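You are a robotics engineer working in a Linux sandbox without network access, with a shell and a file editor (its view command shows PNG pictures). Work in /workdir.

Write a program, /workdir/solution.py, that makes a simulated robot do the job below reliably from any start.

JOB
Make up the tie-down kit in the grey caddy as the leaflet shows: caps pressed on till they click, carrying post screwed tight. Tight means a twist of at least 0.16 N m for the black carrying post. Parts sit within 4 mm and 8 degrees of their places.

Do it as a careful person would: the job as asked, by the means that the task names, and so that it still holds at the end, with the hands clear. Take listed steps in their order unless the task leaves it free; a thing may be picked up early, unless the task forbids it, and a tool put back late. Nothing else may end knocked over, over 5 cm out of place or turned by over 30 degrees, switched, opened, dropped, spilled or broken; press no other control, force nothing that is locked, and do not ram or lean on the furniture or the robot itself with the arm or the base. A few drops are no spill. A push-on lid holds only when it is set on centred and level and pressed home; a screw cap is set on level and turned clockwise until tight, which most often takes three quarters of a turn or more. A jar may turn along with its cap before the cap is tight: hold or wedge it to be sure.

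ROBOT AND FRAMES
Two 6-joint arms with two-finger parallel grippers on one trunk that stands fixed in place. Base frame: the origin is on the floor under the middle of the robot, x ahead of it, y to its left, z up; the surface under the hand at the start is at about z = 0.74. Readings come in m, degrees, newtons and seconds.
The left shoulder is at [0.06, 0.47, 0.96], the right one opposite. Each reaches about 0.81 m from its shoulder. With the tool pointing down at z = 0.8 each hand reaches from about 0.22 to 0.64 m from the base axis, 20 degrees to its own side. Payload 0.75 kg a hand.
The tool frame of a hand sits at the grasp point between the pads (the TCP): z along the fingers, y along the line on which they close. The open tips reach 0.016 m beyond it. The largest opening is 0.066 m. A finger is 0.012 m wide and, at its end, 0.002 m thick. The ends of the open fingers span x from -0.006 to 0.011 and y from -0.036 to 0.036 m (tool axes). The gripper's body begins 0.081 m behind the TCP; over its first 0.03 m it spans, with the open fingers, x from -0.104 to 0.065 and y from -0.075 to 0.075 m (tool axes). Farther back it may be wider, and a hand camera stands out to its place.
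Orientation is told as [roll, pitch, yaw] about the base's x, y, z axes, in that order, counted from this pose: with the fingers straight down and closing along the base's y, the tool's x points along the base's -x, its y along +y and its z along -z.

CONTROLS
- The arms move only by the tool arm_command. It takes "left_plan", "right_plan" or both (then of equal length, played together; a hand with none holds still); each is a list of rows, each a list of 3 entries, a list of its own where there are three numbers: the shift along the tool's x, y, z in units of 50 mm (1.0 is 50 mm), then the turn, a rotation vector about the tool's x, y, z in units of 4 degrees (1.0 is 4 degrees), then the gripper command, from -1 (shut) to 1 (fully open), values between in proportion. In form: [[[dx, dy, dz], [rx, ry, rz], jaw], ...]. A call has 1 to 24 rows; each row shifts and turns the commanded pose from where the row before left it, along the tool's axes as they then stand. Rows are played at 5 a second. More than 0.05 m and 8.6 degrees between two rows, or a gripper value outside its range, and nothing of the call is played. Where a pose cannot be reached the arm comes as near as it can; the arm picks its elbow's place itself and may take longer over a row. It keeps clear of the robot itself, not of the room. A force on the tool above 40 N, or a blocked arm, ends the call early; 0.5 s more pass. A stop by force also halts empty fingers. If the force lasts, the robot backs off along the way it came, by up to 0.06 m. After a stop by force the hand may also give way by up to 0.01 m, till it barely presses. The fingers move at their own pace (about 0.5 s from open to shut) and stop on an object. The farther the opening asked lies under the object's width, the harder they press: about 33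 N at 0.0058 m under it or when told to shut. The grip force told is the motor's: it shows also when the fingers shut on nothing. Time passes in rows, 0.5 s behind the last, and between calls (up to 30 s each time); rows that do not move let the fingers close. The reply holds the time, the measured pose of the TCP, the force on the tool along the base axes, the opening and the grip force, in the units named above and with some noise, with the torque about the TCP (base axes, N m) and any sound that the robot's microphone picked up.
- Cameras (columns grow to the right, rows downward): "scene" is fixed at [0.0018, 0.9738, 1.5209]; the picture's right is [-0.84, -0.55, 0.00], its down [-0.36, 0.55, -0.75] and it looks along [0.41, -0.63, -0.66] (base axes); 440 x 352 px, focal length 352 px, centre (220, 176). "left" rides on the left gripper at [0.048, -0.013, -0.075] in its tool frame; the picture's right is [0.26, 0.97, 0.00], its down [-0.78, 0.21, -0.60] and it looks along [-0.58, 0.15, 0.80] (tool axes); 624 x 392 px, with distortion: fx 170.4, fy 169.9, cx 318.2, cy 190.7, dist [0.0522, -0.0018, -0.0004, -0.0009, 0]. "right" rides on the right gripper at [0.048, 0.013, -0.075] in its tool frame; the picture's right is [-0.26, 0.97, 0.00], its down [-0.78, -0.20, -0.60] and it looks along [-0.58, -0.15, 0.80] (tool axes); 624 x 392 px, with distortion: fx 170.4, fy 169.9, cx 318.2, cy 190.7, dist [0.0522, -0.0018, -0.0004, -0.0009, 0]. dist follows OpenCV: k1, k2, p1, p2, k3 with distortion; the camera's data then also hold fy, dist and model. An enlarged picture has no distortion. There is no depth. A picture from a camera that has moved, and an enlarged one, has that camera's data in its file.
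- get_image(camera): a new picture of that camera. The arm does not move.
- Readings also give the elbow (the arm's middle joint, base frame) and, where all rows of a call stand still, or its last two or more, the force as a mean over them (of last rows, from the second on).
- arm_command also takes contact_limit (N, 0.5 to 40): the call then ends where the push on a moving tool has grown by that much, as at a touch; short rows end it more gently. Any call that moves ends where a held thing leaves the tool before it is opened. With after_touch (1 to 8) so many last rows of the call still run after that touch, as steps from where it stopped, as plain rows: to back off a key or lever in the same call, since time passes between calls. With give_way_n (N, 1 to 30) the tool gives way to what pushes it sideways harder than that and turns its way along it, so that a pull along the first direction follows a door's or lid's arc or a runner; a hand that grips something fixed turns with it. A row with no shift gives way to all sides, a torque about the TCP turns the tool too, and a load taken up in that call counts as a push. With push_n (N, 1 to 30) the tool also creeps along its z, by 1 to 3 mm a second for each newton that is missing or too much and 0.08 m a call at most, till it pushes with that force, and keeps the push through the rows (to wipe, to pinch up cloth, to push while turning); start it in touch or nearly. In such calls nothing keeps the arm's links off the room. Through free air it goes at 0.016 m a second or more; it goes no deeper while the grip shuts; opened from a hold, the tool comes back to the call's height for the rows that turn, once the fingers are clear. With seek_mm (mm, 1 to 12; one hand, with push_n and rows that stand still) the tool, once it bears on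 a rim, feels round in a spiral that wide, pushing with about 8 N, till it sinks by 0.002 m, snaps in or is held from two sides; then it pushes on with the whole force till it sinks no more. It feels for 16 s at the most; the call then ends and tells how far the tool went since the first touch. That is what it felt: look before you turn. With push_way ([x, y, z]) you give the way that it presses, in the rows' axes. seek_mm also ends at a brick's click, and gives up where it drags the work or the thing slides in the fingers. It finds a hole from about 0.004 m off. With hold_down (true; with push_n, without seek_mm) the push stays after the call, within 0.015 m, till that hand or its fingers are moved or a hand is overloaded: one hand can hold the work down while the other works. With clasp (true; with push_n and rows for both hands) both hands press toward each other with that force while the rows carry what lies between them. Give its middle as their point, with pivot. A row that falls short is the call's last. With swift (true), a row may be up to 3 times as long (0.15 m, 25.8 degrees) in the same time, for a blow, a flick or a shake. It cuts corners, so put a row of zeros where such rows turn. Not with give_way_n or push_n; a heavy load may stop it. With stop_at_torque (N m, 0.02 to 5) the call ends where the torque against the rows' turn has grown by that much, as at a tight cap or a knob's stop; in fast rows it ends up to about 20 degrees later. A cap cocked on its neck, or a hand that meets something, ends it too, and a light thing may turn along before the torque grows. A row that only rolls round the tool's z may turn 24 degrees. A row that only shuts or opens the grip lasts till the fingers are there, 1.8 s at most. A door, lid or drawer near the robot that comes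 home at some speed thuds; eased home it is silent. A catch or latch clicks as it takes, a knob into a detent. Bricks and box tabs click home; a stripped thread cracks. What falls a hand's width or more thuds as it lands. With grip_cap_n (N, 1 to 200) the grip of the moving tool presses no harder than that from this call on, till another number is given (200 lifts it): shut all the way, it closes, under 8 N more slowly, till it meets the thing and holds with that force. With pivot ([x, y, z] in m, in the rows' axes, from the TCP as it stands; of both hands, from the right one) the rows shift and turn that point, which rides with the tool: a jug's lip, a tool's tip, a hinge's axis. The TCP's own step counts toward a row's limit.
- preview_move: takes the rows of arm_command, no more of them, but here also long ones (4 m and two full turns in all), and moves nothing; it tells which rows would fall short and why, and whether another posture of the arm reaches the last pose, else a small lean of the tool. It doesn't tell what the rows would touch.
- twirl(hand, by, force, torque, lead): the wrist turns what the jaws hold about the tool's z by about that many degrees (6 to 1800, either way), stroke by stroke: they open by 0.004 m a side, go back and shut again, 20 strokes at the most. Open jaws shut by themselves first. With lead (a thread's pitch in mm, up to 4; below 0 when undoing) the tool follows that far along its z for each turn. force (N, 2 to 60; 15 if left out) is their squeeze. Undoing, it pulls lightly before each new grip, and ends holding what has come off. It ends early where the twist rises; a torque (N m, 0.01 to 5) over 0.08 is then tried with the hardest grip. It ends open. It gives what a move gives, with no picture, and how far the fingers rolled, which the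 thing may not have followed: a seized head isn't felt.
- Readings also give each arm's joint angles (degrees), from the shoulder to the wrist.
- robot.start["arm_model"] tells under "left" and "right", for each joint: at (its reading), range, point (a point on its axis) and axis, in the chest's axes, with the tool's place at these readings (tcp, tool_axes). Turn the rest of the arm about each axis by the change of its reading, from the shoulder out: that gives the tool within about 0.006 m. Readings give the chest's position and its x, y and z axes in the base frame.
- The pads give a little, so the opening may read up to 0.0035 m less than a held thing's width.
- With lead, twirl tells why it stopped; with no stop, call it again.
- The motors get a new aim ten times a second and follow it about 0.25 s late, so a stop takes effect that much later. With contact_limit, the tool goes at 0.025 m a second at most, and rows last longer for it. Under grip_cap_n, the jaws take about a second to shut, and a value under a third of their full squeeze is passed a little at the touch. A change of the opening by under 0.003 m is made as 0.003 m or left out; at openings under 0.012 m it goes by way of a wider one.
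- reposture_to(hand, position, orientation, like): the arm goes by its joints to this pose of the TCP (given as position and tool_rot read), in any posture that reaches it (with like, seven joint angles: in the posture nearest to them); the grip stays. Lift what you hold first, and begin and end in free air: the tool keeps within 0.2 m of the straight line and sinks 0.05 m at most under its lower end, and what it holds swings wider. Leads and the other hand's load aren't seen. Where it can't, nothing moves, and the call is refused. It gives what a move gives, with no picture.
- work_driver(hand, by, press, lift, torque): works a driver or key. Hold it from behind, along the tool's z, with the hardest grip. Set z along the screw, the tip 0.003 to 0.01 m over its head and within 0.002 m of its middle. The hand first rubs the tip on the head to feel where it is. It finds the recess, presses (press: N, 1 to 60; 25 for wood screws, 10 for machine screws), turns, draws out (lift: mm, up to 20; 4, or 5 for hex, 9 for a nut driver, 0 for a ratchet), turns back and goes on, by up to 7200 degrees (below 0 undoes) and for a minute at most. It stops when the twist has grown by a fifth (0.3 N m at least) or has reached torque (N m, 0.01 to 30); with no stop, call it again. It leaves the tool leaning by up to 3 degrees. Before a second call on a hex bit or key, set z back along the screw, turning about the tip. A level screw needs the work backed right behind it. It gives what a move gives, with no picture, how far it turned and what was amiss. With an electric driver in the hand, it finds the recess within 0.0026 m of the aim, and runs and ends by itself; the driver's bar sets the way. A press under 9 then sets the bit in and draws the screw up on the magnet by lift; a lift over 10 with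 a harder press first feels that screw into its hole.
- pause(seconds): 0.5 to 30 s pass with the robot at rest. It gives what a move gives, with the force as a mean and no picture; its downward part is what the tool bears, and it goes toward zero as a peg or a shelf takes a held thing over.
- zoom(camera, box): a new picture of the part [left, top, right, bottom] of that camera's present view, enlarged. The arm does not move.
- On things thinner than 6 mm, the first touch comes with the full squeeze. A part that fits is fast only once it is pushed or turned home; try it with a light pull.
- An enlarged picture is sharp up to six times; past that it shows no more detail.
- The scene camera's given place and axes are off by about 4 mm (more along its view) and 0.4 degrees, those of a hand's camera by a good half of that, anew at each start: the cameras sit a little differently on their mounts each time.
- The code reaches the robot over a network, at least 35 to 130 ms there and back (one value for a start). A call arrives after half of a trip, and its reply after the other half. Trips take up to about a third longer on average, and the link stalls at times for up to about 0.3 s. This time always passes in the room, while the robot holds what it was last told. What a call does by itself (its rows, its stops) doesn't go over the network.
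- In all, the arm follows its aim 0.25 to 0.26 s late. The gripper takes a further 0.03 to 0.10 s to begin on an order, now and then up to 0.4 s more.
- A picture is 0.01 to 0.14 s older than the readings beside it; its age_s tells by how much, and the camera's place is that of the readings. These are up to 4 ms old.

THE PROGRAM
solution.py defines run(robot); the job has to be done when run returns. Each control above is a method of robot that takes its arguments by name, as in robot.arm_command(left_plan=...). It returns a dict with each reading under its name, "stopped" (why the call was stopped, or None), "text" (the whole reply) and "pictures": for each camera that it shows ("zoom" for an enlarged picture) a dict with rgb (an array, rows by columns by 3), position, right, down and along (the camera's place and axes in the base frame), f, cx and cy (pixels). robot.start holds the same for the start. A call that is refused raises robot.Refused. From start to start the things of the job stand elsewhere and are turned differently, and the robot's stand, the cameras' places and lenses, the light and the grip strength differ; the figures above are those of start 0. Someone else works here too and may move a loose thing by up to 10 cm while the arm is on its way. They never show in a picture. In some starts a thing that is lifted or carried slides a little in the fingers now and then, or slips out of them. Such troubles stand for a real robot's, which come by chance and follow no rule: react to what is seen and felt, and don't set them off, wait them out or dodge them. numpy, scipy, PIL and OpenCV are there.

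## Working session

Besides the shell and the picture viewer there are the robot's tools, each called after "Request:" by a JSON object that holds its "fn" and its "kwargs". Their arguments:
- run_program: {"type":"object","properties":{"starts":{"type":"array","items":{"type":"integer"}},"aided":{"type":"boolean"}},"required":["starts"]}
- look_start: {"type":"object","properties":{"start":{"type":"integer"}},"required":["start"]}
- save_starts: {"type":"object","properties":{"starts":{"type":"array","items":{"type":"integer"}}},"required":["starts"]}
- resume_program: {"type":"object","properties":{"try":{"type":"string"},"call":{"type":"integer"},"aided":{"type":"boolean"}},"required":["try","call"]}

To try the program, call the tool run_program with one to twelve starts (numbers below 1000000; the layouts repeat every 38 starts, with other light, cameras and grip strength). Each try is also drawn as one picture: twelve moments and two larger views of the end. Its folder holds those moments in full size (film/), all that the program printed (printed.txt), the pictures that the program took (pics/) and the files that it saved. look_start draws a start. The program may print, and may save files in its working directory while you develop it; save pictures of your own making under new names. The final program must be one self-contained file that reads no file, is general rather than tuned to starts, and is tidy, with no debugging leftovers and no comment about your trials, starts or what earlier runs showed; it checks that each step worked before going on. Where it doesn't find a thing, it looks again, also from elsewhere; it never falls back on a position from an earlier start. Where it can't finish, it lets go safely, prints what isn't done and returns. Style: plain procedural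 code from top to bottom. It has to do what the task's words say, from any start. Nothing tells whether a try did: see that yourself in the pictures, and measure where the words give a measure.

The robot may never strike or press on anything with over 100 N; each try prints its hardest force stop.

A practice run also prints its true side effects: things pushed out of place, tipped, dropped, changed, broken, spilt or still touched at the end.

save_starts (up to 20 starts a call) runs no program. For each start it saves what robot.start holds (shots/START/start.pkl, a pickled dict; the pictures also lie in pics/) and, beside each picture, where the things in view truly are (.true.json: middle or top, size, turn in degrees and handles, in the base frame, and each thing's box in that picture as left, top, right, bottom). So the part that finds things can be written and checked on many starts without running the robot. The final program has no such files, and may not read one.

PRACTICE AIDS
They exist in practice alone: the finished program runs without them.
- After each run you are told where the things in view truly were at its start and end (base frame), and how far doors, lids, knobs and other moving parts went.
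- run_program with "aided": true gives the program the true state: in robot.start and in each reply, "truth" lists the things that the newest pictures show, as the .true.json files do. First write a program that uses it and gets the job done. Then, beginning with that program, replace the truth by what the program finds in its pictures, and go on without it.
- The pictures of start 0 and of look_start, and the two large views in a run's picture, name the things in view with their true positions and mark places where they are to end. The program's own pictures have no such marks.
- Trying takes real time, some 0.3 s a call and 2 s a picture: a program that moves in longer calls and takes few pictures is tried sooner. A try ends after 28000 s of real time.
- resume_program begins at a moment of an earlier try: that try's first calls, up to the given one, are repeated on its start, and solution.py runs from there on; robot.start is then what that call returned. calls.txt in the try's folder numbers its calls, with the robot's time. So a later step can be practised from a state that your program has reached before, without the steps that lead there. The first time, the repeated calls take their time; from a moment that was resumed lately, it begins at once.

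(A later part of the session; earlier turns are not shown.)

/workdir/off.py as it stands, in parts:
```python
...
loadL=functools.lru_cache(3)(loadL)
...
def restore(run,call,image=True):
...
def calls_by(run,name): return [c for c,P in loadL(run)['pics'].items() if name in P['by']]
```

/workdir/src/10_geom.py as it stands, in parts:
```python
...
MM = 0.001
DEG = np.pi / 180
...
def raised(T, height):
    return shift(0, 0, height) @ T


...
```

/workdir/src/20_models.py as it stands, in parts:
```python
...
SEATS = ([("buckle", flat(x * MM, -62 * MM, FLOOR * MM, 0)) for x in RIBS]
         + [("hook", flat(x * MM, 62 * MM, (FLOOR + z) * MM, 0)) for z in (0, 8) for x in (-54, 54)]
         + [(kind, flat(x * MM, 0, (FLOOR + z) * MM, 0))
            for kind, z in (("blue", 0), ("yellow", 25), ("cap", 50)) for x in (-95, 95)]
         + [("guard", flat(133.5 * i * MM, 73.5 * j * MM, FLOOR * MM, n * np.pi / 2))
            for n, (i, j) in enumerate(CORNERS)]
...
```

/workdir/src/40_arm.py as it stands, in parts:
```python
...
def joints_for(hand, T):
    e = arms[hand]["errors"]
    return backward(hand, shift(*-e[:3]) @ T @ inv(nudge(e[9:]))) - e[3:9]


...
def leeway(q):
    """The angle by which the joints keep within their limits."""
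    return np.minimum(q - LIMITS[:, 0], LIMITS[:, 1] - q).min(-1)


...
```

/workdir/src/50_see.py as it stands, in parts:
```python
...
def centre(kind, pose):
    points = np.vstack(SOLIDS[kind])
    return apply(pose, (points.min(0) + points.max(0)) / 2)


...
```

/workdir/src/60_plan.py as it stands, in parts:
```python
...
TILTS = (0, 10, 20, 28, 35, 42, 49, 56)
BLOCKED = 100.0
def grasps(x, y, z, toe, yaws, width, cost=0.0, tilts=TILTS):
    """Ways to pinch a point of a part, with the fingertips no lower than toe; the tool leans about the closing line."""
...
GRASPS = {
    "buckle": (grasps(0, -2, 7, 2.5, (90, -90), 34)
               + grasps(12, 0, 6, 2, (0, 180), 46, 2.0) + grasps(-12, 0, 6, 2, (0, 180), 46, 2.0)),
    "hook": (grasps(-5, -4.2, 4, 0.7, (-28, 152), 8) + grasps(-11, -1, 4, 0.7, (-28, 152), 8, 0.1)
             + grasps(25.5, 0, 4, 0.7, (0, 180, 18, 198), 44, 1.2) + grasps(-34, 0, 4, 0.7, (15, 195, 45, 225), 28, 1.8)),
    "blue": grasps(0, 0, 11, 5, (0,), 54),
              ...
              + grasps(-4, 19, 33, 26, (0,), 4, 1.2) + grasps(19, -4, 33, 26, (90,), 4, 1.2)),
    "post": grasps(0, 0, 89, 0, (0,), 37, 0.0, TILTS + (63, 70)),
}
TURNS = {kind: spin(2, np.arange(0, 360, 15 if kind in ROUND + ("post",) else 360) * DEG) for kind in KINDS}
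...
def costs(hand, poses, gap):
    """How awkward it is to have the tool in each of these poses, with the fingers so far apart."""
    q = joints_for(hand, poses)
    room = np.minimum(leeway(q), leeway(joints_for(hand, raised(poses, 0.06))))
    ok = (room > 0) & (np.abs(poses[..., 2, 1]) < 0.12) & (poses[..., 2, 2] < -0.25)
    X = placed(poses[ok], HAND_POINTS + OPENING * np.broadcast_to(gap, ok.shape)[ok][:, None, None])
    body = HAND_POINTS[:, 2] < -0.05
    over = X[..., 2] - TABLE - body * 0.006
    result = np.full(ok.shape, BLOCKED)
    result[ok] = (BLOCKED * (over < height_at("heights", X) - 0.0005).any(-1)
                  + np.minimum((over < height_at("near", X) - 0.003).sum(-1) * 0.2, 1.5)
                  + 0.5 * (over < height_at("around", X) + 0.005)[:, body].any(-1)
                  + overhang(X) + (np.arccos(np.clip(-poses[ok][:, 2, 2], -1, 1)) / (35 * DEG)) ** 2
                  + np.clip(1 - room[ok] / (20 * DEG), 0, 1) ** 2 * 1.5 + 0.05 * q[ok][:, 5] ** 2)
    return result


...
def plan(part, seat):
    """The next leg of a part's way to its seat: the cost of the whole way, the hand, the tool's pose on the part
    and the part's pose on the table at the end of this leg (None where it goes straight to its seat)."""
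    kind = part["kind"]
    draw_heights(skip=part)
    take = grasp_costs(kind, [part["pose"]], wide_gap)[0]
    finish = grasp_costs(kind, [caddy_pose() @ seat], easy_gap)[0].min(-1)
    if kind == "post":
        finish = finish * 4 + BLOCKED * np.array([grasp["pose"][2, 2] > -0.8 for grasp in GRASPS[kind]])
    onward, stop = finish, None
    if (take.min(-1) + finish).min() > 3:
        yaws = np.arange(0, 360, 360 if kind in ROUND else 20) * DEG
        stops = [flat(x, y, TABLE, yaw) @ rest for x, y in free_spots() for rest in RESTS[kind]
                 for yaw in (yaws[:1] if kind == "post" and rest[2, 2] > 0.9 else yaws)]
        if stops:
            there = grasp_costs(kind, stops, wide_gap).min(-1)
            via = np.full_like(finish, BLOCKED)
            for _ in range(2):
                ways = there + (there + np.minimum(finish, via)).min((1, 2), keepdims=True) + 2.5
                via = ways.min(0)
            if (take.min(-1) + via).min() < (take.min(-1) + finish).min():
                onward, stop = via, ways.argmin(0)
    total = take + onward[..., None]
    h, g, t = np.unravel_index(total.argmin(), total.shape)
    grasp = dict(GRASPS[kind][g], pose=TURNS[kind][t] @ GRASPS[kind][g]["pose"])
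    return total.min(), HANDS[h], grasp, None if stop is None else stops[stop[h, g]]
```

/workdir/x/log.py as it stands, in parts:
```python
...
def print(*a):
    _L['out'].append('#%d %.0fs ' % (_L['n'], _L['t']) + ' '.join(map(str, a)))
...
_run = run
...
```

```bash
cd /workdir && cat src/75_take* src/80_put* src/90_run* x/log.py x/t1.py build.py
```

```text
# ---------------------------------------------------------------- taking and setting down

def grip(hand, kind, pose, grasp):
    """Shuts the fingers on a part at a measured pose, and lifts it a little."""
    goal = pose @ grasp["pose"]
    over = apply(pose, np.vstack(SOLIDS[kind]))[:, 2].max() - apply(goal, TIP)[:, 2].min()
    move(hand, raised(goal, over + 12 * MM), wide_gap(grasp["width"]))
    align(hand, raised(goal, over + 3 * MM), 1.5 * MM)
    lower(hand, goal)
    stay(hand, 3, 0.0)
    if abs(arms[hand]["gap"] + 1 * MM - grasp["width"]) > (2.5 if grasp["width"] < 0.01 else 4.5) * MM:
        stay(hand, 2, wide_gap(grasp["width"]))
        raise Trouble(f"the grip missed the {kind}")
    held = inv(grasp["pose"] @ nudge(offset(goal, tool(hand)) * [1, 0, 1, 0, 1, 0]))
    arms[hand]["load"] = {"kind": kind, "held": held, "taken": held, "width": grasp["width"], "gap": arms[hand]["gap"]}
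    move(hand, raised(goal, 0.025), step=0.012)


def take(part, seat):
    """Picks a part up for the next leg of its way. Returns the hand and where the leg ends, as plan does."""
    kind, looker = part["kind"], None
    for _ in range(4):
        cost, hand, grasp, stop = plan(part, seat)
        if cost >= BLOCKED:
            break
        lookout = raised(part["pose"] @ grasp["pose"] @ shift(0, 0, -0.03), 0.018)
        near = offset(tool(hand), lookout)
        if looker == hand and norm(near[:3]) < 0.025 and norm(near[3:]) < 25 * DEG:
            forget(part)
            grip(hand, kind, pose, grasp)
            return hand, stop
        clear_way_for(hand)
        draw_heights()
        travel(hand, lookout, OPEN)
        stay(hand)
        looker, pose = hand, inspect(hand, part)
        if pose is None:
            forget(part)
            raise Trouble(f"the {kind} isn't where it was")
    part["score"] -= 0.5
    raise Trouble(f"no way to take the {kind} to its place")


def holding(hand):
    load = arms[hand]["load"]
    return bool(load) and arms[hand]["gap"] > max(load["gap"] - 4 * MM, load["gap"] / 2)


def load_pose(hand):
    return tool(hand) @ arms[hand]["load"]["held"]


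def look_at_load(hand, zoom=1.7):
    """A picture of the held part, by which its pose in the fingers is refitted."""
    arm = arms[hand]
    load = arm["load"]
    stay(hand)
    if not holding(hand):
        raise Trouble(f"the {load['kind']} has left the fingers")
    pic = look(hand, centre(load["kind"], load_pose(hand)), zoom)
    sigma = np.r_[1.5 * MM, 0.5 * MM, 1.5 * MM, 0.8 * DEG, 2 * DEG, 0.8 * DEG]
    pinch, fits = shift(*PINCH), []
    slid = offset(pinch, load["held"] @ inv(load["taken"]) @ pinch) * [1, 0, 1, 0, 1, 0]
    for x, z, turn in ((0, 0, 0), (0, 4, 0), (0, -4, 0), (4, 0, 0), (-4, 0, 0), (0, 0, 10), (0, 0, -10), (0, 8, 0)):
        held = pinch @ nudge(slid + [x * MM, 0, z * MM, 0, turn * DEG, 0]) @ inv(pinch) @ load["taken"]
        T = inv(arm["mount"]) @ held
        T, found, _ = fit(pic, load["kind"], T, screened(pic, load["kind"], T), sigma, (10, 6, 4, 2.5, 2), inv(held) @ pinch)
        fits.append((found + 0.15 * (not fits), len(fits), T))
        if fits[0][0] > 0.85:
            break
    load["held"] = arm["mount"] @ max(fits)[2]
    return pic


def aim_for(hand, pose):
    """The pose for the held part, turned as suits the arm if it is round, and the cost of holding it there."""
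    load = arms[hand]["load"]
    poses = pose @ TURNS[load["kind"]]
    tools = poses @ inv(load["held"])
    cost = costs(hand, raised(tools, 3 * MM), easy_gap(load["width"]))
    best = (cost + 0.15 * np.abs(joints_for(hand, tools)[:, 5] - arms[hand]["q"][5])).argmin()
    return poses[best], cost[best]


def let_go(hand, rise):
    load = arms[hand]["load"]
    arms[hand]["load"] = None
    stay(hand, 3, easy_gap(load["width"]))
    move(hand, raised(tool(hand), rise), step=0.01)


def set_down(hand, stop):
    """Puts the held part on the table; returns it as a loose part."""
    load = arms[hand]["load"]
    draw_heights()
    pose = aim_for(hand, stop)[0]
    travel(hand, raised(pose, 0.025) @ inv(load["held"]))
    look_at_load(hand)
    move(hand, raised(pose, 0.008) @ inv(load["held"]))
    lower(hand, pose @ inv(load["held"]))
    let_go(hand, 0.04)
    loose.append({"kind": load["kind"], "pose": pose, "score": 1.0})
    return loose[-1]


def put_aside(hand):
    """Sets the held part down on the bare table, where that is easiest."""
    kind, pose = arms[hand]["load"]["kind"], load_pose(hand)
    draw_heights()
    rest = laid_flat(kind, pose)
    rest[:2, 3] -= centre(kind, rest)[:2]
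    stops = [flat(x, y, 0, yaw) @ rest for x, y in free_spots() for yaw in np.arange(0, 360, 30) * DEG]
    set_down(hand, min(stops, key=lambda stop: aim_for(hand, stop)[1] + 2 * apart(stop, pose)))

# ---------------------------------------------------------------- putting parts in

ENTRY = {"buckle": 22, "hook": 28, "blue": 69.5, "yellow": 69.5, "cap": 69.5, "guard": 25.5, "post": 24.5}
FASTENED = ("cap", "post")


def caddy_in(pic, things=()):
    """The caddy's pose as this hand finds it from here; None if it isn't about where it was."""
    for rough, mm, degrees in ((False, 1.5, 0.5), (True, 15, 4)):
        T, found, info = sight_caddy(pic, caddy_pose(), rough, things)
        if found > 0.55:
            doubt_caddy(mm, degrees)
            if learn(pic, T, info):
                T = sight_caddy(pic, caddy_pose(), False, things)[0] if rough else T
                draw_heights()
                return camera(pic) @ T
    return None


def caddy_below(hand, zoom=1.7):
    """Measures both the held part and the caddy under it."""
    caddy = caddy_in(look_at_load(hand, zoom))
    if caddy is None:
        raise Trouble("the caddy isn't where it was")
    return caddy


def misfit(kind, pose, seat):
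    """How far a part is from its seat: sideways, upward, and by what angle."""
    d = offset(seat, pose)
    lean = np.arccos(min(1, seat[:3, 2] @ pose[:3, 2]))
    return norm(d[:2]), d[2], lean if kind in ROUND + ("post",) else norm(d[3:])


def insert(hand, seat):
    """Lowers the held part onto its seat, by what the hand's camera shows. Returns with the part still held."""
    load = arms[hand]["load"]
    kind, caddy = load["kind"], caddy_pose()
    entry = ENTRY[kind] * MM - seat[2, 3]
    draw_heights()
    seat = inv(caddy) @ aim_for(hand, caddy @ seat)[0]

    def over(height):
        return raised(caddy @ seat, height) @ inv(load["held"])

    cell["heard"] = ""
    travel(hand, over(0.09 - seat[2, 3]))
    caddy = caddy_below(hand, 1.3)
    for _ in range(3):
        for _ in range(3):
            move(hand, over(entry + 0.01))
            caddy = caddy_below(hand)
            if apart(tool(hand), over(0)) < 4 * MM:
                break
        align(hand, over(entry + 0.003), 0.9 * MM)
        lower(hand, over(1 * MM))
        if "snap" in cell["heard"]:
            return
        caddy = caddy_below(hand)
        aside, above, angle = misfit(kind, load_pose(hand), caddy @ seat)
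        print(f"{kind}: {aside / MM:.1f} mm aside, {above / MM:.1f} mm above, {angle / DEG:.1f} degrees off its seat")
        if aside < 3.5 * MM and above < entry - 3 * MM and (above < 4.5 * MM or kind in FASTENED) and angle < 7 * DEG:
            return
        move(hand, raised(tool(hand), entry + 0.016 - above), step=0.012)
    raise Trouble(f"the {kind} didn't go onto its seat")


def click_on(hand, cap):
    """Presses a cap that sits loose on its spindle home, with the shut fingertips."""
    tips = apply(tool(hand), TIP)
    toe = tips[tips[:, 2] < tips[:, 2].min() + 1.5 * MM].mean(0)
    touch = shift(*apply(cap, np.array([0, 0, 0.016])) - toe) @ tool(hand)
    move(hand, raised(touch, 0.016), 0.0)
    stay(hand, 2)
    align(hand, raised(touch, 0.007), 1.5 * MM)
    lower(hand, touch)
    for force in (20, 30):
        if "snap" not in cell["heard"]:
            rows = [[[0, 0, 0], [0, 0, 0], -1]] * 10
            take_readings(cell["robot"].arm_command(**{hand + "_plan": rows}, push_n=force, push_way=list(-tool(hand)[2, :3])))
            resync(hand)
    move(hand, raised(touch, 0.025), step=0.012)
    if "snap" not in cell["heard"]:
        raise Trouble("the cap didn't click")


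def screw_on(hand):
    """Turns the held post clockwise till it is tight."""
    for _ in range(3):
        reply = take_readings(cell["robot"].twirl(hand=hand, by=1080, force=20, torque=0.25, lead=1.5))
        print(reply["text"].splitlines()[-3:])
        look(hand, load_pose(hand)[:3, 3], 1.3)
    resync(hand)


def check_seated(hand, kind, seat):
    """Looks at a part that has been let go; returns its pose if it isn't on its seat."""
    stay(hand, 2, max(arms[hand]["asked"], 0.05))
    pic = look(hand, centre(kind, caddy_pose() @ seat), 1.7)
    caddy = caddy_in(pic, [(kind, caddy_pose() @ seat)])
    if caddy is None:
        raise Trouble("the caddy isn't where it was")
    T = inv(camera(pic)) @ caddy @ seat
    sigma = np.r_[2 * MM, 2 * MM, 2 * MM, 3 * DEG, 3 * DEG, 4 * DEG]
    T, found, _ = fit(pic, kind, T, screened(pic, kind, T), sigma, (10, 6, 4, 2.5, 2))
    aside, above, angle = misfit(kind, camera(pic) @ T, caddy @ seat)
    return camera(pic) @ T, print(f"   let go: found {found:.2f} {aside / MM:.1f} mm aside, {above / MM:.1f} mm above, {angle / DEG:.1f} degrees")

# ---------------------------------------------------------------- the job

def begin(robot):
    cell.clear()
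    cell.update(robot=robot, heard="", state=np.zeros(33), covariance=np.diag(np.r_[ERROR_SPREAD, ERROR_SPREAD, 0, 0, 0] ** 2))
    loose.clear()
    seated.clear()
    take_readings(robot.start)
    for n, hand in enumerate(HANDS):
        arm, lens = arms[hand], robot.start["pictures"][hand]
        mount = inv(forward(hand, arm["q"])) @ given_pose(lens)
        arm.update({"errors": cell["state"][15 * n:15 * n + 15], "lens": lens, "given mount": mount, "mount": mount,
                    "lag": np.zeros((2, 6)), "asked": OPEN, "load": None, "parked": False, "tips": []})
        resync(hand)
        move(hand, raised(tool(hand), max(0, 1.0 - tool(hand)[2, 3])))


def fetch(kind, seat):
    """Gets a part of this kind into a hand that can put it on the seat; returns that hand."""
    if not any(part["kind"] == kind for part in loose):
        survey()
    parts = [part for part in loose if part["kind"] == kind]
    if not parts:
        raise Trouble(f"no {kind} is in sight")
    part = min(parts, key=lambda part: plan(part, seat)[0] - 5 * part["score"])
    for _ in range(4):
        hand, stop = take(part, seat)
        if stop is None:
            return hand
        part = set_down(hand, stop)
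    raise Trouble(f"the {kind} didn't get near enough to its seat")


def fit_in(kind, seat):
    """Brings one part of this kind to its seat."""
    hand = next((hand for hand in HANDS if holding(hand)), None) or fetch(kind, seat)
    insert(hand, seat)
    if kind == "post":
        screw_on(hand)
    let_go(hand, 0.04)
    pose = check_seated(hand, kind, seat)[0]
    if kind == "cap":
        click_on(hand, pose)
        check_seated(hand, kind, seat)
    seated.append((kind, seat))


def recover(keep_load):
    """After a failed step: draws the hand up, looks what has changed near it and frees it of its load."""
    for hand in HANDS:
        arm = arms[hand]
        if arm["parked"]:
            continue
        resync(hand)
        if not holding(hand):
            arm["load"] = None
            stay(hand, 2, max(arm["gap"], 0.014))
        place = tool(hand)[:3, 3]
        move(hand, raised(tool(hand), np.clip(TABLE + 0.13 - place[2], 0.02, 0.08)), step=0.015)
        pics = look_near(hand, place)
        if norm(place[:2] - caddy_pose()[:2, 3]) < 0.2 and caddy_in(pics[0]) is None:
            find_caddy(hand)
        for pic in pics:
            note_parts(pic)
        if holding(hand) and not keep_load:
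            put_aside(hand)


def run(robot):
    begin(robot)
    survey()
    for kind, seat in SEATS:
        for attempt in range(6):
            try:
                if attempt:
                    recover(attempt % 2)
                fit_in(kind, seat)
                break
            except Trouble as trouble:
                print(trouble)
        else:
            recover(False)
    for hand in HANDS:
        park(hand)

# ======================== development harness
import pickle, traceback, builtins, time as _time
np.set_printoptions(precision=1, suppress=True, linewidth=200)
_L = dict(calls=[], fits=[], lag=[], n=0, npic=0, t=0, truth=[], out=[])
def print(*a):
    _L['out'].append('#%d %.0fs ' % (_L['n'], _L['t']) + ' '.join(map(str, a)))
class _Rec:
    def __init__(s, r): s.r = r; s.start = r.start; s.Refused = r.Refused
    def __getattr__(s, name):
        def f(**k):
            r = getattr(s.r, name)(**k); _L['n'] += 1; _L['t'] = r.get('t', _L['t'])
            if name != 'zoom': _L['last'] = r
            if 'truth' in r: _L['truth'] = r['truth']
            for p in r['pictures'].values(): p['call'] = _L['n']; p['truth'] = r.get('truth')
            _L['calls'].append((name, k, dict(r, pictures={c: {a: b for a, b in p.items() if a != 'rgb'} for c, p in r['pictures'].items()})))
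            extra = [x for x in r if not x.startswith(('left', 'right', 'chest')) and x not in ('t', 'text', 'stopped', 'pictures', 'truth')]
            extra = [x for x in extra if x != 'stops so far']
            if name != 'zoom' and (extra or r['stopped']): print('   !', name, {x[:60]: str(r[x])[:150] for x in extra if x != 'stops so far'} or '', r['stopped'] if not extra else '')
            return r
        return f
_fit = fit
def fit(pic, kind, T, cover, sigma, *a, **k):
    res = _fit(pic, kind, T, cover, sigma, *a, **k)
    shape = k.get('shape') or MARKS.get(kind) or SOLIDS[kind]
    _L['fits'].append(dict(call=pic.get('call'), kind=kind, T0=T, T=res[0], found=float(res[1]), info=res[2], hand=pic['hand'], q=pic['q'], gap=pic['gap'], C=camera(pic),
                           mount=arms[pic['hand']]['mount'], u=edges(pic, shape, res[0], cover)[1].astype(np.float32), truth=pic.get('truth'), by=traceback.extract_stack(limit=2)[0].name, sigma=sigma, args=a, cover=cv2.imencode('.png', cover)[1]))
    return res
_follow = follow
def follow(hand, path, *a, **k):
    q0 = arms[hand]['q']; r = _follow(hand, path, *a, **k)
    _L['lag'].append(dict(h=hand, call=_L['n'], q0=q0, before=path[-2] if len(path) > 1 else q0, goal=path[-1], q=arms[hand]['q'], aim=arms[hand]['aim'], F=_L['last'][hand + '_force'], opt=k, load=bool(arms[hand]['load']), by=traceback.extract_stack(limit=3)[0].name))
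    return r
_plan = plan
def plan(part, seat):
    r = _plan(part, seat)
    if traceback.extract_stack(limit=2)[0].name == 'take':
        G = part['pose'] @ r[2]['pose']
        print('  plan', part['kind'], centre(part['kind'], part['pose']) / MM, 'cost %.1f' % r[0], r[1], 'w%d' % round(r[2]['width'] / MM), 'tilt %.0f' % (np.arccos(-G[2, 2] * .9999) / DEG), 'stop', None if r[3] is None else r[3][:2, 3] / MM)
    return r
_survey = survey
def survey():
    _survey()
    print('survey', cell['state'][30:] / [MM, MM, DEG], ' '.join('%s(%.0f,%.0f|%.2f)' % (p['kind'], *centre(p['kind'], p['pose'])[:2] / MM, p['score']) for p in sorted(loose, key=lambda p: p['kind'])))
    cv2.imwrite('map%d.png' % _L['n'], (cell['bare'] * 120 + cell['table'] * 100).astype(np.uint8))
    for h in HANDS: print('  ', h, arms[h]['errors'] / np.r_[MM, MM, MM, [DEG] * 6, spread(1, 1)], (arms[h]['mount'] - arms[h]['given mount'])[:3, 3] / MM)
_lal = look_at_load
def look_at_load(hand, *a):
    h0 = arms[hand]['load']['held']; n = len(_L['fits']); pic = _lal(hand, *a); P = shift(*PINCH)
    d = offset(P, arms[hand]['load']['held'] @ inv(h0) @ P) / spread(1, 1); f = [round(x['found'], 2) for x in _L['fits'][n:]]
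    _L.setdefault('held', []).append((_L['n'], arms[hand]['load']['kind'], d, f))
    if norm(d[:3]) > 2.5 or norm(d[3:]) > 4 or max(f) < .5: print('   held moved', d, f)
    return pic
import copy
_look = look
def look(hand, point=None, zoom=1.0):
    pic = _look(hand, point, zoom); a = arms[hand]
    _L.setdefault('pics', {})[_L['n']] = copy.deepcopy(dict(hand=hand, q=pic['q'], gap=pic['gap'], load=pic['load'], mount=a['mount'], mat=a.get('mat'), state=cell['state'], cov=cell['covariance'].astype(np.float32), point=point, zoom=zoom,
        seated=seated, loose=loose, by=[f.name for f in traceback.extract_stack(limit=4)[:3]], part=_L.get('part')))
    return pic
_inspect = inspect
def inspect(hand, part):
    _L['part'] = copy.deepcopy(part); r = _inspect(hand, part); _L['part'] = None; return r
_run = run
def run(robot):
    t0 = _time.time(); robot = _Rec(robot)
    try: globals().get('trial', _run)(robot)
    except Exception: print(traceback.format_exc())
    _L.update(bare=cell.get('bare'), table=cell.get('table'))
    open('out.txt', 'w').write('\n'.join(_L['out']))
    pickle.dump(_L, open('L.pkl', 'wb'))
    builtins.print('seated', len(seated), 'real s', round(_time.time() - t0), _L['out'][-1][-100:].replace('\n', ' '))
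def trial(robot):
    SEATS[:] = [SEATS[i] for i in (12, 13, 14, 16, 18)]
    _run(robot)
#!/usr/bin/env python3
"""build.py [extra.py ...]: solution.py = src/*.py (+ extras for development)"""
import glob,sys
t='\n'.join(open(f).read().rstrip('\n')+'\n' for f in sorted(glob.glob('/workdir/src/*.py'))+sys.argv[1:])
open('/workdir/solution.py','w').write(t); compile(t,'solution.py','exec'); print(len(t.splitlines()),'lines')
```

```bash
cd /workdir && cat lg.sh cl.py vl.py off.py lay2.py; ls runs | tail -20; ls start0/pics; ls v | head -50; nproc; free -g
```

```text
#!/bin/bash
# lg.sh run [pattern-to-drop] : compact log
sed -e 's/ mm aside,/a/; s/ mm above,/z/; s/ degrees.*/d/; s/; the commanded pose.*//; s/(the readings.*//; s/arm_command //; s/ stop None//' runs/$1/out.txt | grep -vE "   (left|right) \[|survey ${2:+|$2}" | cut -c1-${W:-150}
# cl.py run from to : the calls
import sys,pickle,numpy as np
np.set_printoptions(precision=1,suppress=True,linewidth=200)
L=pickle.load(open(f'/workdir/runs/{sys.argv[1]}/L.pkl','rb'))
for c in range(int(sys.argv[2]),min(int(sys.argv[3]),len(L['calls']))+1):
    n,k,r=L['calls'][c-1]
    if n=='zoom': print(c,'zoom',k['camera']); continue
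    h=k.get('hand') or ('left' if 'left_plan' in k else 'right')
    print(c,'%.0fs'%r['t'],n[:7],h[0],len(k.get(h+'_plan',[])),{a:np.round(b,2) for a,b in k.items() if not a.endswith('plan') and a not in('hand','like','position','orientation')} or '',np.array(r[h+'_position'])*1000,'F',r[h+'_force'],'Tz',r[h+'_ft_torque'][2],'gap %.1f'%(r[h+'_finger_gap']*1000),r[h+'_gripper_force'],(r['stopped'] or '')[:70])
# vl.py run calls...   : overlay of the fits of these calls
import sys
exec(open('/workdir/dev.py').read())
import json
def loadL(run):
    return pickle.load(open(f'/workdir/runs/{run}/L.pkl','rb'))
def picof(run,L,call):
    fs=sorted(glob.glob(f'/workdir/runs/{run}/pics/*_zoom.png'),key=lambda f:int(os.path.basename(f).split('_')[0]))
    zc=[i+1 for i,c in enumerate(L['calls']) if c[0]=='zoom']
    f=fs[zc.index(call)]
    p=dict(L['calls'][call-1][2]['pictures']['zoom']); p['rgb']=cv2.imread(f)[...,::-1].copy(); p['smooth']=cv2.GaussianBlur(p['rgb'].astype(np.float32),(0,0),.7)
    return p
if __name__=='__main__':
    os.system('rm -f /workdir/v/a.png'); run=sys.argv[1]; L=loadL(run); ims=[]
    raw='raw' in sys.argv; args=[a for a in sys.argv[2:] if a!='raw']
    calls=[]
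    zc=[i+1 for i,c in enumerate(L['calls']) if c[0]=='zoom']
    for a in args:
        if '-' in a: lo,hi=map(int,a.split('-')); calls+=[c for c in zc if lo<=c<=hi]
        else: calls.append(min(zc,key=lambda c:abs(c-int(a))))
    for c in calls:
        fs=[f for f in L['fits'] if f['call']==c]
        fs=[max([f for f in fs if f['kind']==k],key=lambda f:f['found']) for k in dict.fromkeys(f['kind'] for f in fs)]
        ims.append(draw(picof(run,L,c),[] if raw else [f['u'] for f in fs],txt=f'#{c} '+' '.join('%s %.2f'%(f['kind'],f['found']) for f in fs)))
    tile(ims,2 if len(ims)<=4 else 3,sc=1 if len(ims)<=4 else .75)
exec(open('/workdir/vl.py').read().split("if __name__")[0])
import copy,functools,time
loadL=functools.lru_cache(3)(loadL)
NAME={'hook':'hook','blue strap':'blue','yellow':'yellow','cap':'cap','guard':'guard','buckle':'buckle','post':'post','caddy':'caddy'}
def restore(run,call,image=True):
    L=loadL(run); call=min(L['pics'],key=lambda c:abs(c-call)); P=copy.deepcopy(L['pics'][call]); h=P['hand']
    if 'given mount' not in arms['left']: setup(0)
    cell.update(state=P['state'],covariance=P['cov'].astype(float),bare=L['bare'].copy(),table=L['table'],heard='')
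    for k,hh in enumerate(HANDS):
        last=[p for p in L['pics'].values() if p['hand']==hh][-1]
        arms[hh].update(errors=cell['state'][15*k:15*k+15],mat=last['mat'],mount=last['mount'],load=None)
    arms[h].update(q=P['q'],gap=P['gap'],load=P['load']); loose[:]=P['loose']; seated[:]=P['seated']
    if not image: return P
    p=picof(run,L,call); p.update(hand=h,q=P['q'],gap=P['gap'],load=P['load'],P=P,call=call)
    return p
def truths(p):
    return [([v for k,v in NAME.items() if k in t['name']][0],np.array(t['centre']),t['yaw'],t['tilt']) for t in (p.get('truth') or []) if any(k in t['name'] for k in NAME)]
def calls_by(run,name): return [c for c,P in loadL(run)['pics'].items() if name in P['by']]
exec(open('dev.py').read())
import json,time
NAME={'hook':'hook','blue strap':'blue','yellow':'yellow','cap':'cap','guard':'guard','buckle':'buckle'}
def layout(n):
    T={}
    for c in('left','right','scene'):
        for t in json.load(open(f'shots/{n}/pics/000_{c}.true.json'))['things']: T[(t['name'],tuple(t['centre']))]=t
    setup(n)
    for t in T.values():
        if 'caddy' in t['name']: cell['state'][30:]=*t['centre'][:2],t['yaw']*DEG
        else: loose.append(dict(kind=[v for k,v in NAME.items() if k in t['name']][0],pose=flat(*t['centre'][:2],TABLE,t['yaw']*DEG)))
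    cell['bare']=(PLACES[...,0]>.18)&(PLACES[...,0]<.85)&(PLACES[...,1]>-.5)&(PLACES[...,1]<max(p['pose'][1,3] for p in loose)+.05)
    seated.clear()
002_start1
004_start0
005_start0
006_start0
007_start0
008_start0
009_start0
009_start27
010_start0
010_start21
010_start5
011_start0
011_start14
012_start0
012_start14
012_start3
012_start7
013_start0
013_start21
013_start7
000_left.json
000_left.png
000_right.json
000_right.png
000_scene.json
000_scene.png
a.png
b.png
m0.png
m1.png
2
               total        used        free      shared  buff/cache   available
Mem:               3           0           3           0           0           3
Swap:              0           0           0
```

View /workdir/start0/pics/000_scene.png

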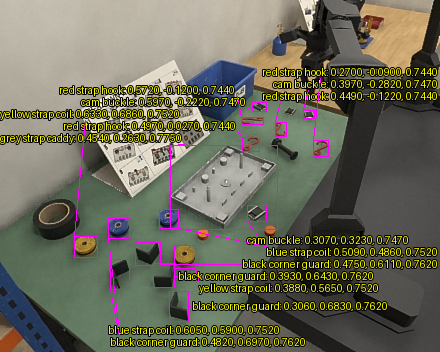

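```bash
cd /workdir && cat dev.py && python3 - <<'E'
import re
def sub(f,a,b,n=1):
    t=open(f).read(); assert a in t,(f,a); open(f,'w').write(t.replace(a,b) if n==0 else t.replace(a,b,n))
sub('src/60_plan.py','''    "post": grasps(0, 0, 89, 0, (0,), 37, 0.0, TILTS + (63, 70)),''',
'''    "post": grasps(-3, 0, 89, 0, (0,), 37, 0.0, (0,)) + grasps(0, 0, 90, 0, (0,), 37, 0.0, (30, 38, 45, 52, 60, 75, 90, 105, 120)),''')
sub('src/60_plan.py','''    q = joints_for(hand, poses)
    room = np.minimum(leeway(q), leeway(joints_for(hand, raised(poses, 0.06))))
    ok = (room > 0) & (np.abs(poses[..., 2, 1]) < 0.12) & (poses[..., 2, 2] < -0.25)
''','''    ok = (np.abs(poses[..., 2, 1]) < 0.12) & (poses[..., 2, 2] < -0.25)
    q = joints_for(hand, poses[ok])
    room = np.minimum(leeway(q), leeway(joints_for(hand, raised(poses[ok], 0.04))))
    ok[ok] = room > 0
    q, room = q[room > 0], room[room > 0]
''')
sub('src/60_plan.py','np.clip(1 - room[ok] / (20 * DEG), 0, 1) ** 2 * 1.5 + 0.05 * q[ok][:, 5] ** 2','np.clip(1 - room / (20 * DEG), 0, 1) ** 2 * 1.5 + 0.05 * q[:, 5] ** 2')
sub('src/60_plan.py','''        finish = finish * 4 + BLOCKED * np.array([grasp["pose"][2, 2] > -0.8 for grasp in GRASPS[kind]])
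''','''        finish[:, 1:] = BLOCKED
''')
sub('src/60_plan.py','''    grasp = dict(GRASPS[kind][g], pose=TURNS[kind][t] @ GRASPS[kind][g]["pose"])
''','''    grasp = dict(GRASPS[kind][g], turn=TURNS[kind][t])
''')
sub('src/75_take.py','goal = pose @ grasp["pose"]','goal = pose @ grasp["turn"] @ grasp["pose"]')
sub('src/75_take.py','raised(part["pose"] @ grasp["pose"] @','raised(part["pose"] @ grasp["turn"] @ grasp["pose"] @')
sub('x/log.py',"G = part['pose'] @ r[2]['pose']","G = part['pose'] @ r[2]['turn'] @ r[2]['pose']")
E
cat > ed.py <<'E'
def sub(f,a,b,n=1):
    f=f if '/' in f else __import__('glob').glob('/workdir/src/'+f+'*')[0]
    t=open(f).read(); assert a in t,(f,a); open(f,'w').write(t.replace(a,b) if n==0 else t.replace(a,b,n))
def func(f,name,new):
    import re
    f=f if '/' in f else __import__('glob').glob('/workdir/src/'+f+'*')[0]
    t=open(f).read(); m=re.search(r'^def %s\(.*?(?=^\S|\Z)'%name,t,re.S|re.M) ; 
    m=re.search(r'^def %s\(.*?\n(?=\n\n\S|\Z)'%name,t,re.S|re.M); assert m,name
    open(f,'w').write(t[:m.start()]+new.strip('\n')+'\n'+t[m.end():] if new else t[:m.start()]+t[m.end()+2:])
E
cat > t_post.py <<'E'
exec(open('off.py').read())
for run in ('013_start0','013_start7','013_start21'):
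    L=loadL(run); c=min(calls_by(run,'inspect')); P=restore(run,c,False)
    posts=[p for p in loose if p['kind']=='post']; part=max(posts,key=lambda p:p['score'])
    for i in range(4):
        t=time.time(); r=plan(part,SEATS[-1][1]); G=part['pose']@r[2]['turn']@r[2]['pose']
        print(run,centre('post',part['pose'])/MM,part['pose'][:3,2],'cost %.1f'%r[0],r[1],'tilt',np.arccos(-G[2,2]*.9999)/DEG,'%.1fs'%(time.time()-t))
        if r[3] is None or r[0]>=100: break
        part['pose']=r[3]
E
python3 build.py && python3 t_post.py
```

```text
import glob,pickle,os
for _f in sorted(glob.glob('/workdir/src/*.py')): exec(compile(open(_f).read(),_f,'exec'))
np.set_printoptions(precision=2,suppress=True,linewidth=200)
def campose(p):
    R=np.stack([p['right'],p['down'],p['along']],1); u,_,v=np.linalg.svd(R); T=shift(*p['position']); T[:3,:3]=u@v; return T
def toolpose(r,h):
    T=shift(*r[h+'_position']); T[:3,:3]=Rotation.from_euler('xyz',r[h+'_tool_rot'],degrees=True).as_matrix()@DOWN[:3,:3]; return T
def undist(p,z=1.3):
    if 'dist' in p:
        K=np.array([[p['f'],0,p['cx']-.5],[0,p['fy'],p['cy']-.5],[0,0,1]]); K2=np.array([[p['f']*z,0,311.5],[0,p['f']*z,190*z-.5],[0,0,1]])
        p=dict(p,f=p['f']*z,cx=312,cy=190*z,rgb=cv2.remap(p['rgb'],*cv2.initUndistortRectifyMap(K,p['dist'],None,K2,(624,388),cv2.CV_32FC1),cv2.INTER_CUBIC)); del p['dist'],p['fy']
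    p['smooth']=cv2.GaussianBlur(p['rgb'].astype(np.float32),(0,0),.7); return p
def draw(p,us,cols=((0,255,255),(0,0,255),(255,0,0),(0,255,0)),sc=1,txt=None):
    im=cv2.resize(p['rgb'][...,::-1],None,fx=sc,fy=sc,interpolation=cv2.INTER_CUBIC)
    for u,c in zip(us,list(cols)*20):
        for q in u:
            if np.abs(q).max()<5000: cv2.circle(im,tuple(np.round(((q+.5)*sc-.5)*8).astype(int)),5 if sc<1.5 else 8,c,-1,cv2.LINE_AA,3)
    if txt: cv2.putText(im,txt,(3,14),0,.45,(0,0,0),3); cv2.putText(im,txt,(3,14),0,.45,(0,255,255),1)
    return im
def tile(ims,cols=3,out='/workdir/v/a.png',sc=1):
    h=max(i.shape[0] for i in ims); w=max(i.shape[1] for i in ims); M=np.zeros(((len(ims)+cols-1)//cols*h,cols*w,3),np.uint8)
    for k,i in enumerate(ims): M[k//cols*h:k//cols*h+i.shape[0],k%cols*w:k%cols*w+i.shape[1]]=i
    cv2.imwrite(out,cv2.resize(M,None,fx=sc,fy=sc,interpolation=cv2.INTER_AREA))
def setup(n):
    s=pickle.load(open(f'/workdir/shots/{n}/start.pkl','rb')); cell['state']=np.zeros(33); cell['covariance']=np.diag(np.r_[ERROR_SPREAD,ERROR_SPREAD,.1,.1,.1]**2); loose.clear()
    for k,h in enumerate(HANDS):
        M=inv(toolpose(s,h))@given_pose(s['pictures'][h]); arms[h].update({'errors':cell['state'][15*k:15*k+15],'mount':M,'given mount':M})
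    return s
def topic(e):
    p=undist(e['p']); p.update(hand=e['h'],tag=e['tag'],gap=e['r'][e['h']+'_finger_gap'],q=backward(e['h'],given_pose(p)@inv(arms[e['h']]['given mount']))); return p
1458 lines
013_start0 [364.08   4.17 758.  ] [ 0.94 -0.34  0.  ] cost 9.0 right tilt 0.8102914370656549 0.6s
013_start0 [ 272. -236.  758.] [0.17 0.98 0.  ] cost 5.9 right tilt 45.005729291510605 0.4s
013_start0 [268. 180. 791.] [0. 0. 1.] cost 0.0 left tilt 0.8102914370656549 0.0s
013_start7 [293.16 119.9  758.  ] [-1.  0.  0.] cost 8.7 left tilt 0.8102914370656549 0.3s
013_start7 [320. 508. 758.] [1. 0. 0.] cost 6.0 left tilt 45.005729291510605 0.3s
013_start7 [368.  56. 791.] [0. 0. 1.] cost 0.0 left tilt 0.8102914370656549 0.0s
013_start21 [326.38 -94.07 758.  ] [-0.94  0.34  0.  ] cost 200.0 left tilt 89.99999999999999 0.4s
```

```bash
cd /workdir && cat > x/t1.py <<'E'
def trial(robot):
    SEATS[:] = [SEATS[i] for i in (18,)]
    _run(robot)
E
python3 build.py x/log.py x/t1.py
```

```text
1535 lines
```

Request:
{"fn": "run_program", "kwargs": {"starts": [0,7], "aided": true}}

```text
start 0: the program ran to its end; ended at 246 s after 142 calls; force stops 0; side effects: none; picture: runs/014_start0/film.png
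truly, at the start (base frame, m): grey strap caddy middle [0.454, 0.263, 0.775], turned -91.0 degrees; black corner guard middle [0.393, 0.643, 0.762], turned -57.0 degrees; blue strap coil middle [0.605, 0.59, 0.752], turned 178.0 degrees; red strap hook middle [0.497, 0.027, 0.744], turned -86.0 degrees; cam buckle middle [0.307, 0.323, 0.747], turned -15.0 degrees; black corner guard middle [0.482, 0.697, 0.762], turned 155.0 degrees; blue strap coil middle [0.509, 0.486, 0.752], turned -109.0 degrees; red strap hook middle [0.449, -0.122, 0.744], turned 124.0 degrees; cam buckle middle [0.397, -0.282, 0.747], turned -144.0 degrees; black corner guard middle [0.306, 0.683, 0.762], turned -162.0 degrees; yellow strap coil middle [0.633, 0.686, 0.752], turned -20.0 degrees; red strap hook middle [0.27, -0.09, 0.744], turned -87.0 degrees; cam buckle middle [0.597, -0.222, 0.747], turned -102.0 degrees; black corner guard middle [0.475, 0.611, 0.762], turned -82.0 degrees; yellow strap coil middle [0.388, 0.565, 0.752], turned 2.0 degrees; red strap hook middle [0.572, -0.12, 0.744], turned 48.0 degrees
truly, at the end (base frame, m): grey strap caddy middle [0.454, 0.264, 0.775], turned -91.0 degrees; black corner guard middle [0.393, 0.643, 0.762], turned -57.0 degrees; blue strap coil middle [0.605, 0.59, 0.752], turned 178.0 degrees; red strap hook middle [0.497, 0.027, 0.744], turned -86.0 degrees; cam buckle middle [0.307, 0.323, 0.747], turned -15.0 degrees; black corner guard middle [0.482, 0.697, 0.762], turned 155.0 degrees; blue strap coil middle [0.509, 0.486, 0.752], turned -109.0 degrees; red strap hook middle [0.449, -0.122, 0.744], turned 124.0 degrees; cam buckle middle [0.397, -0.282, 0.747], turned -144.0 degrees; black corner guard middle [0.306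, 0.683, 0.762], turned -162.0 degrees; yellow strap coil middle [0.633, 0.686, 0.752], turned -20.0 degrees; red strap hook middle [0.27, -0.09, 0.744], turned -87.0 degrees; cam buckle middle [0.597, -0.222, 0.747], turned -102.0 degrees; black corner guard middle [0.475, 0.611, 0.762], turned -82.0 degrees; yellow strap coil middle [0.388, 0.565, 0.752], turned 2.0 degrees; cam buckle middle [0.469, -0.265, 0.747], turned -177.0 degrees
seated 1 real s 190 #141 243s    let go: found 0.48 0.4 mm aside, 1.6 mm above, 1.4 degrees

start 7: the program ran to its end; ended at 240 s after 142 calls; force stops 0; side effects: none; picture: runs/014_start7/film.png
truly, at the start (base frame, m): grey strap caddy middle [0.496, 0.286, 0.775], turned 89.0 degrees; black corner guard middle [0.355, 0.786, 0.762], turned -82.0 degrees; blue strap coil middle [0.324, 0.624, 0.752], turned -155.0 degrees; red strap hook middle [0.462, 0.045, 0.744], turned -95.0 degrees; cam buckle middle [0.412, -0.069, 0.747], turned -23.0 degrees; black corner guard middle [0.714, 0.546, 0.762], turned -94.0 degrees; blue strap coil middle [0.583, 0.504, 0.752], turned -99.0 degrees; red strap hook middle [0.371, -0.221, 0.744], turned 53.0 degrees; cam buckle middle [0.265, 0.016, 0.747], turned 78.0 degrees; black corner guard middle [0.422, 0.624, 0.762], turned 108.0 degrees; yellow strap coil middle [0.619, 0.749, 0.752], turned -180.0 degrees; red strap hook middle [0.554, 0.003, 0.744], turned -86.0 degrees; cam buckle middle [0.253, -0.077, 0.747], turned -3.0 degrees; black corner guard middle [0.279, 0.244, 0.762], turned -138.0 degrees; yellow strap coil middle [0.517, 0.595, 0.752], turned -102.0 degrees; red strap hook middle [0.522, -0.152, 0.744], turned 106.0 degrees
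truly, at the end (base frame, m): grey strap caddy middle [0.497, 0.284, 0.775], turned 89.0 degrees; black corner guard middle [0.355, 0.786, 0.762], turned -82.0 degrees; blue strap coil middle [0.324, 0.624, 0.752], turned -155.0 degrees; red strap hook middle [0.462, 0.045, 0.744], turned -95.0 degrees; cam buckle middle [0.412, -0.069, 0.747], turned -23.0 degrees; black corner guard middle [0.714, 0.546, 0.762], turned -94.0 degrees; blue strap coil middle [0.583, 0.504, 0.752], turned -99.0 degrees; red strap hook middle [0.371, -0.221, 0.744], turned 53.0 degrees; cam buckle middle [0.265, 0.016, 0.747], turned 78.0 degrees; black corner guard middle [0.422, 0.624, 0.762], turned 108.0 degrees; yellow strap coil middle [0.619, 0.749, 0.752], turned -180.0 degrees; cam buckle middle [0.253, -0.077, 0.747], turned -3.0 degrees; black corner guard middle [0.279, 0.244, 0.762], turned -138.0 degrees; yellow strap coil middle [0.517, 0.595, 0.752], turned -102.0 degrees; red strap hook middle [0.522, -0.152, 0.744], turned 106.0 degrees; cam buckle middle [0.334, -0.126, 0.747], turned -53.0 degrees
seated 1 real s 185 #141 237s    let go: found 0.84 0.2 mm aside, 5.9 mm above, 0.1 degrees
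```

```bash
cd /workdir && W=330 ./lg.sh 014_start0; W=330 ./lg.sh 014_start7; python3 cl.py 014_start0 118 142
```

```text
#69 76s   plan post [364.1   4.2 758. ] cost 9.0 right w37 tilt 1 stop [ 263.1 -286.2]
#72 100s   plan post [365.    3.1 758. ] cost 9.0 right w37 tilt 1 stop [ 263.1 -286.2]
#83 118s    ! {'stopped in row 4 (right hand)': "the force on the tool changed by as much as was asked
#87 124s   plan post [ 272. -236.  758.] cost 5.9 right w37 tilt 45 stop [268. 180.]
#90 129s   plan post [ 274.5 -235.7  758. ] cost 5.9 right w37 tilt 45 stop [268. 180.]
#104 152s   plan post [268. 180. 791.] cost 0.0 left w37 tilt 1
#109 162s   plan post [269.5 179.2 791. ] cost 0.0 left w37 tilt 1
#126 183s    ! {'stopped in row 4 (left hand)': "the force on the tool changed by as much as was asked
#130 186s post: 0.4a 7.7z 0.5d
#131 233s    ! twirl {'fingers rolled': '330.0', 'strokes': '3'} 
#131 233s ['fingers rolled: 330.0', 'strokes: 3', 'stopped: the grip shut on nothing']
#133 235s    ! twirl {'fingers rolled': '0.0', 'strokes': '0'} 
#133 235s ['fingers rolled: 0.0', 'strokes: 0', 'stopped: the jaws are shut, and hold nothing']
#135 237s    ! twirl {'fingers rolled': '0.0', 'strokes': '0'} 
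#135 237s ['fingers rolled: 0.0', 'strokes: 0', 'stopped: the jaws are shut, and hold nothing']
#141 243s    let go: found 0.48 0.4a 1.6z 1.4d
#69 74s   plan post [293.3 119.8 758. ] cost 8.7 left w37 tilt 1 stop [269. 508.]
#75 108s   plan post [293.3 117.4 758. ] cost 8.7 left w37 tilt 1 stop [269. 508.]
#87 131s    ! {'stopped in row 4 (left hand)': "the force on the tool changed by as much as was asked
#91 137s   plan post [320. 508. 758.] cost 6.0 left w37 tilt 45 stop [368.  52.]
#94 142s   plan post [319.6 508.7 758. ] cost 6.1 left w37 tilt 38 stop [368.  52.]
#108 166s   plan post [368.  52. 791.] cost 0.0 left w37 tilt 1
#111 171s   plan post [367.1  52.5 791. ] cost 0.0 left w37 tilt 1
#126 190s    ! {'stopped in row 4 (left hand)': "the force on the tool changed by as much as was asked
#130 193s post: 0.2a 7.1z 0.6d
#131 227s    ! twirl {'fingers rolled': '160.0', 'strokes': '2'} 
#131 227s ['fingers rolled: 160.0', 'strokes: 2', 'stopped: the grip shut on nothing']
#133 229s    ! twirl {'fingers rolled': '0.0', 'strokes': '0'} 
#133 229s ['fingers rolled: 0.0', 'strokes: 0', 'stopped: the jaws are shut, and hold nothing']
#135 231s    ! twirl {'fingers rolled': '0.0', 'strokes': '0'} 
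#135 231s ['fingers rolled: 0.0', 'strokes: 0', 'stopped: the jaws are shut, and hold nothing']
#141 237s    let go: found 0.84 0.2a 5.9z 0.1d
118 176s arm_com l 1  [452.  264.1 927.3] F [-4.7, 3.1, -1.4] Tz 0.03 gap 38.5 33.0 
119 zoom left
120 177s arm_com l 4  [453.  264.3 874.7] F [-0.1, 0.3, 1.8] Tz -0.01 gap 38.5 32.9 
121 178s arm_com l 1  [452.9 264.4 874.5] F [1.1, -0.6, 2.6] Tz -0.02 gap 38.5 32.9 
122 zoom left
123 180s arm_com l 3  [450.7 264.1 865.3] F [-2.9, 2.7, 2.6] Tz 0.0 gap 38.5 32.7 
124 181s arm_com l 2  [451.6 262.6 865.3] F [-5.2, 2.9, 3.5] Tz -0.01 gap 38.5 32.4 
125 182s arm_com l 2  [453.4 263.3 863.1] F [-2.0, 1.2, 1.5] Tz -0.02 gap 38.5 33.3 
126 183s arm_com l 4 {'contact_limit': np.int64(12)} [452.9 264.1 858.2] F [-1.4, 0.7, 1.5] Tz -0.04 gap 38.5 33.1 stopped in row 4 (left hand): the force on the tool changed by as much
127 184s repostu l 0  [452.9 264.1 858.1] F [0.6, -0.6, 6.0] Tz -0.01 gap 38.5 33.3 
128 185s arm_com l 3 {'contact_limit': np.int64(12)} [453.1 264.  858. ] F [-3.8, 3.4, 16.4] Tz 0.06 gap 38.5 33.2 
129 186s arm_com l 1  [453.1 264.  858. ] F [-3.6, 3.2, 16.7] Tz 0.03 gap 38.5 33.5 
130 zoom left
131 233s twirl l 0 {'by': np.int64(1080), 'force': np.int64(20), 'torque': np.float64(0.25), 'lead': np.float64(1.5)} [456.3 260.2 873.8] F [0.4, -0.8, 3.2] Tz -0.01 gap 0.0 4.6 the grip shut on nothing
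132 zoom left
133 235s twirl l 0 {'by': np.int64(1080), 'force': np.int64(20), 'torque': np.float64(0.25), 'lead': np.float64(1.5)} [456.3 260.2 873.8] F [0.3, -0.2, 2.4] Tz 0.01 gap 0.0 5.3 the jaws are shut, and hold nothing
134 zoom left
135 237s twirl l 0 {'by': np.int64(1080), 'force': np.int64(20), 'torque': np.float64(0.25), 'lead': np.float64(1.5)} [456.3 260.2 873.8] F [0.1, -0.5, 2.5] Tz -0.05 gap 0.0 5.1 the jaws are shut, and hold nothing
136 zoom left
137 238s repostu l 0  [456.2 260.2 873.8] F [0.8, -0.6, 6.6] Tz 0.03 gap 0.0 4.4 
138 240s arm_com l 3  [454.8 257.  873.9] F [0.8, -3.5, 7.3] Tz 0.04 gap 42.0 0.1 
139 242s arm_com l 7  [456.6 259.3 913.6] F [0.8, -0.8, -3.1] Tz -0.02 gap 42.3 0.1 
140 243s arm_com l 2  [457.3 259.1 914.8] F [0.2, -1.2, -2.7] Tz -0.01 gap 50.4 0.0 
141 zoom left
142 246s arm_com l 12  [ 311.5  453.3 1031.5] F [4.0, -1.5, 1.0] Tz 0.0 gap 50.4 0.0 
```

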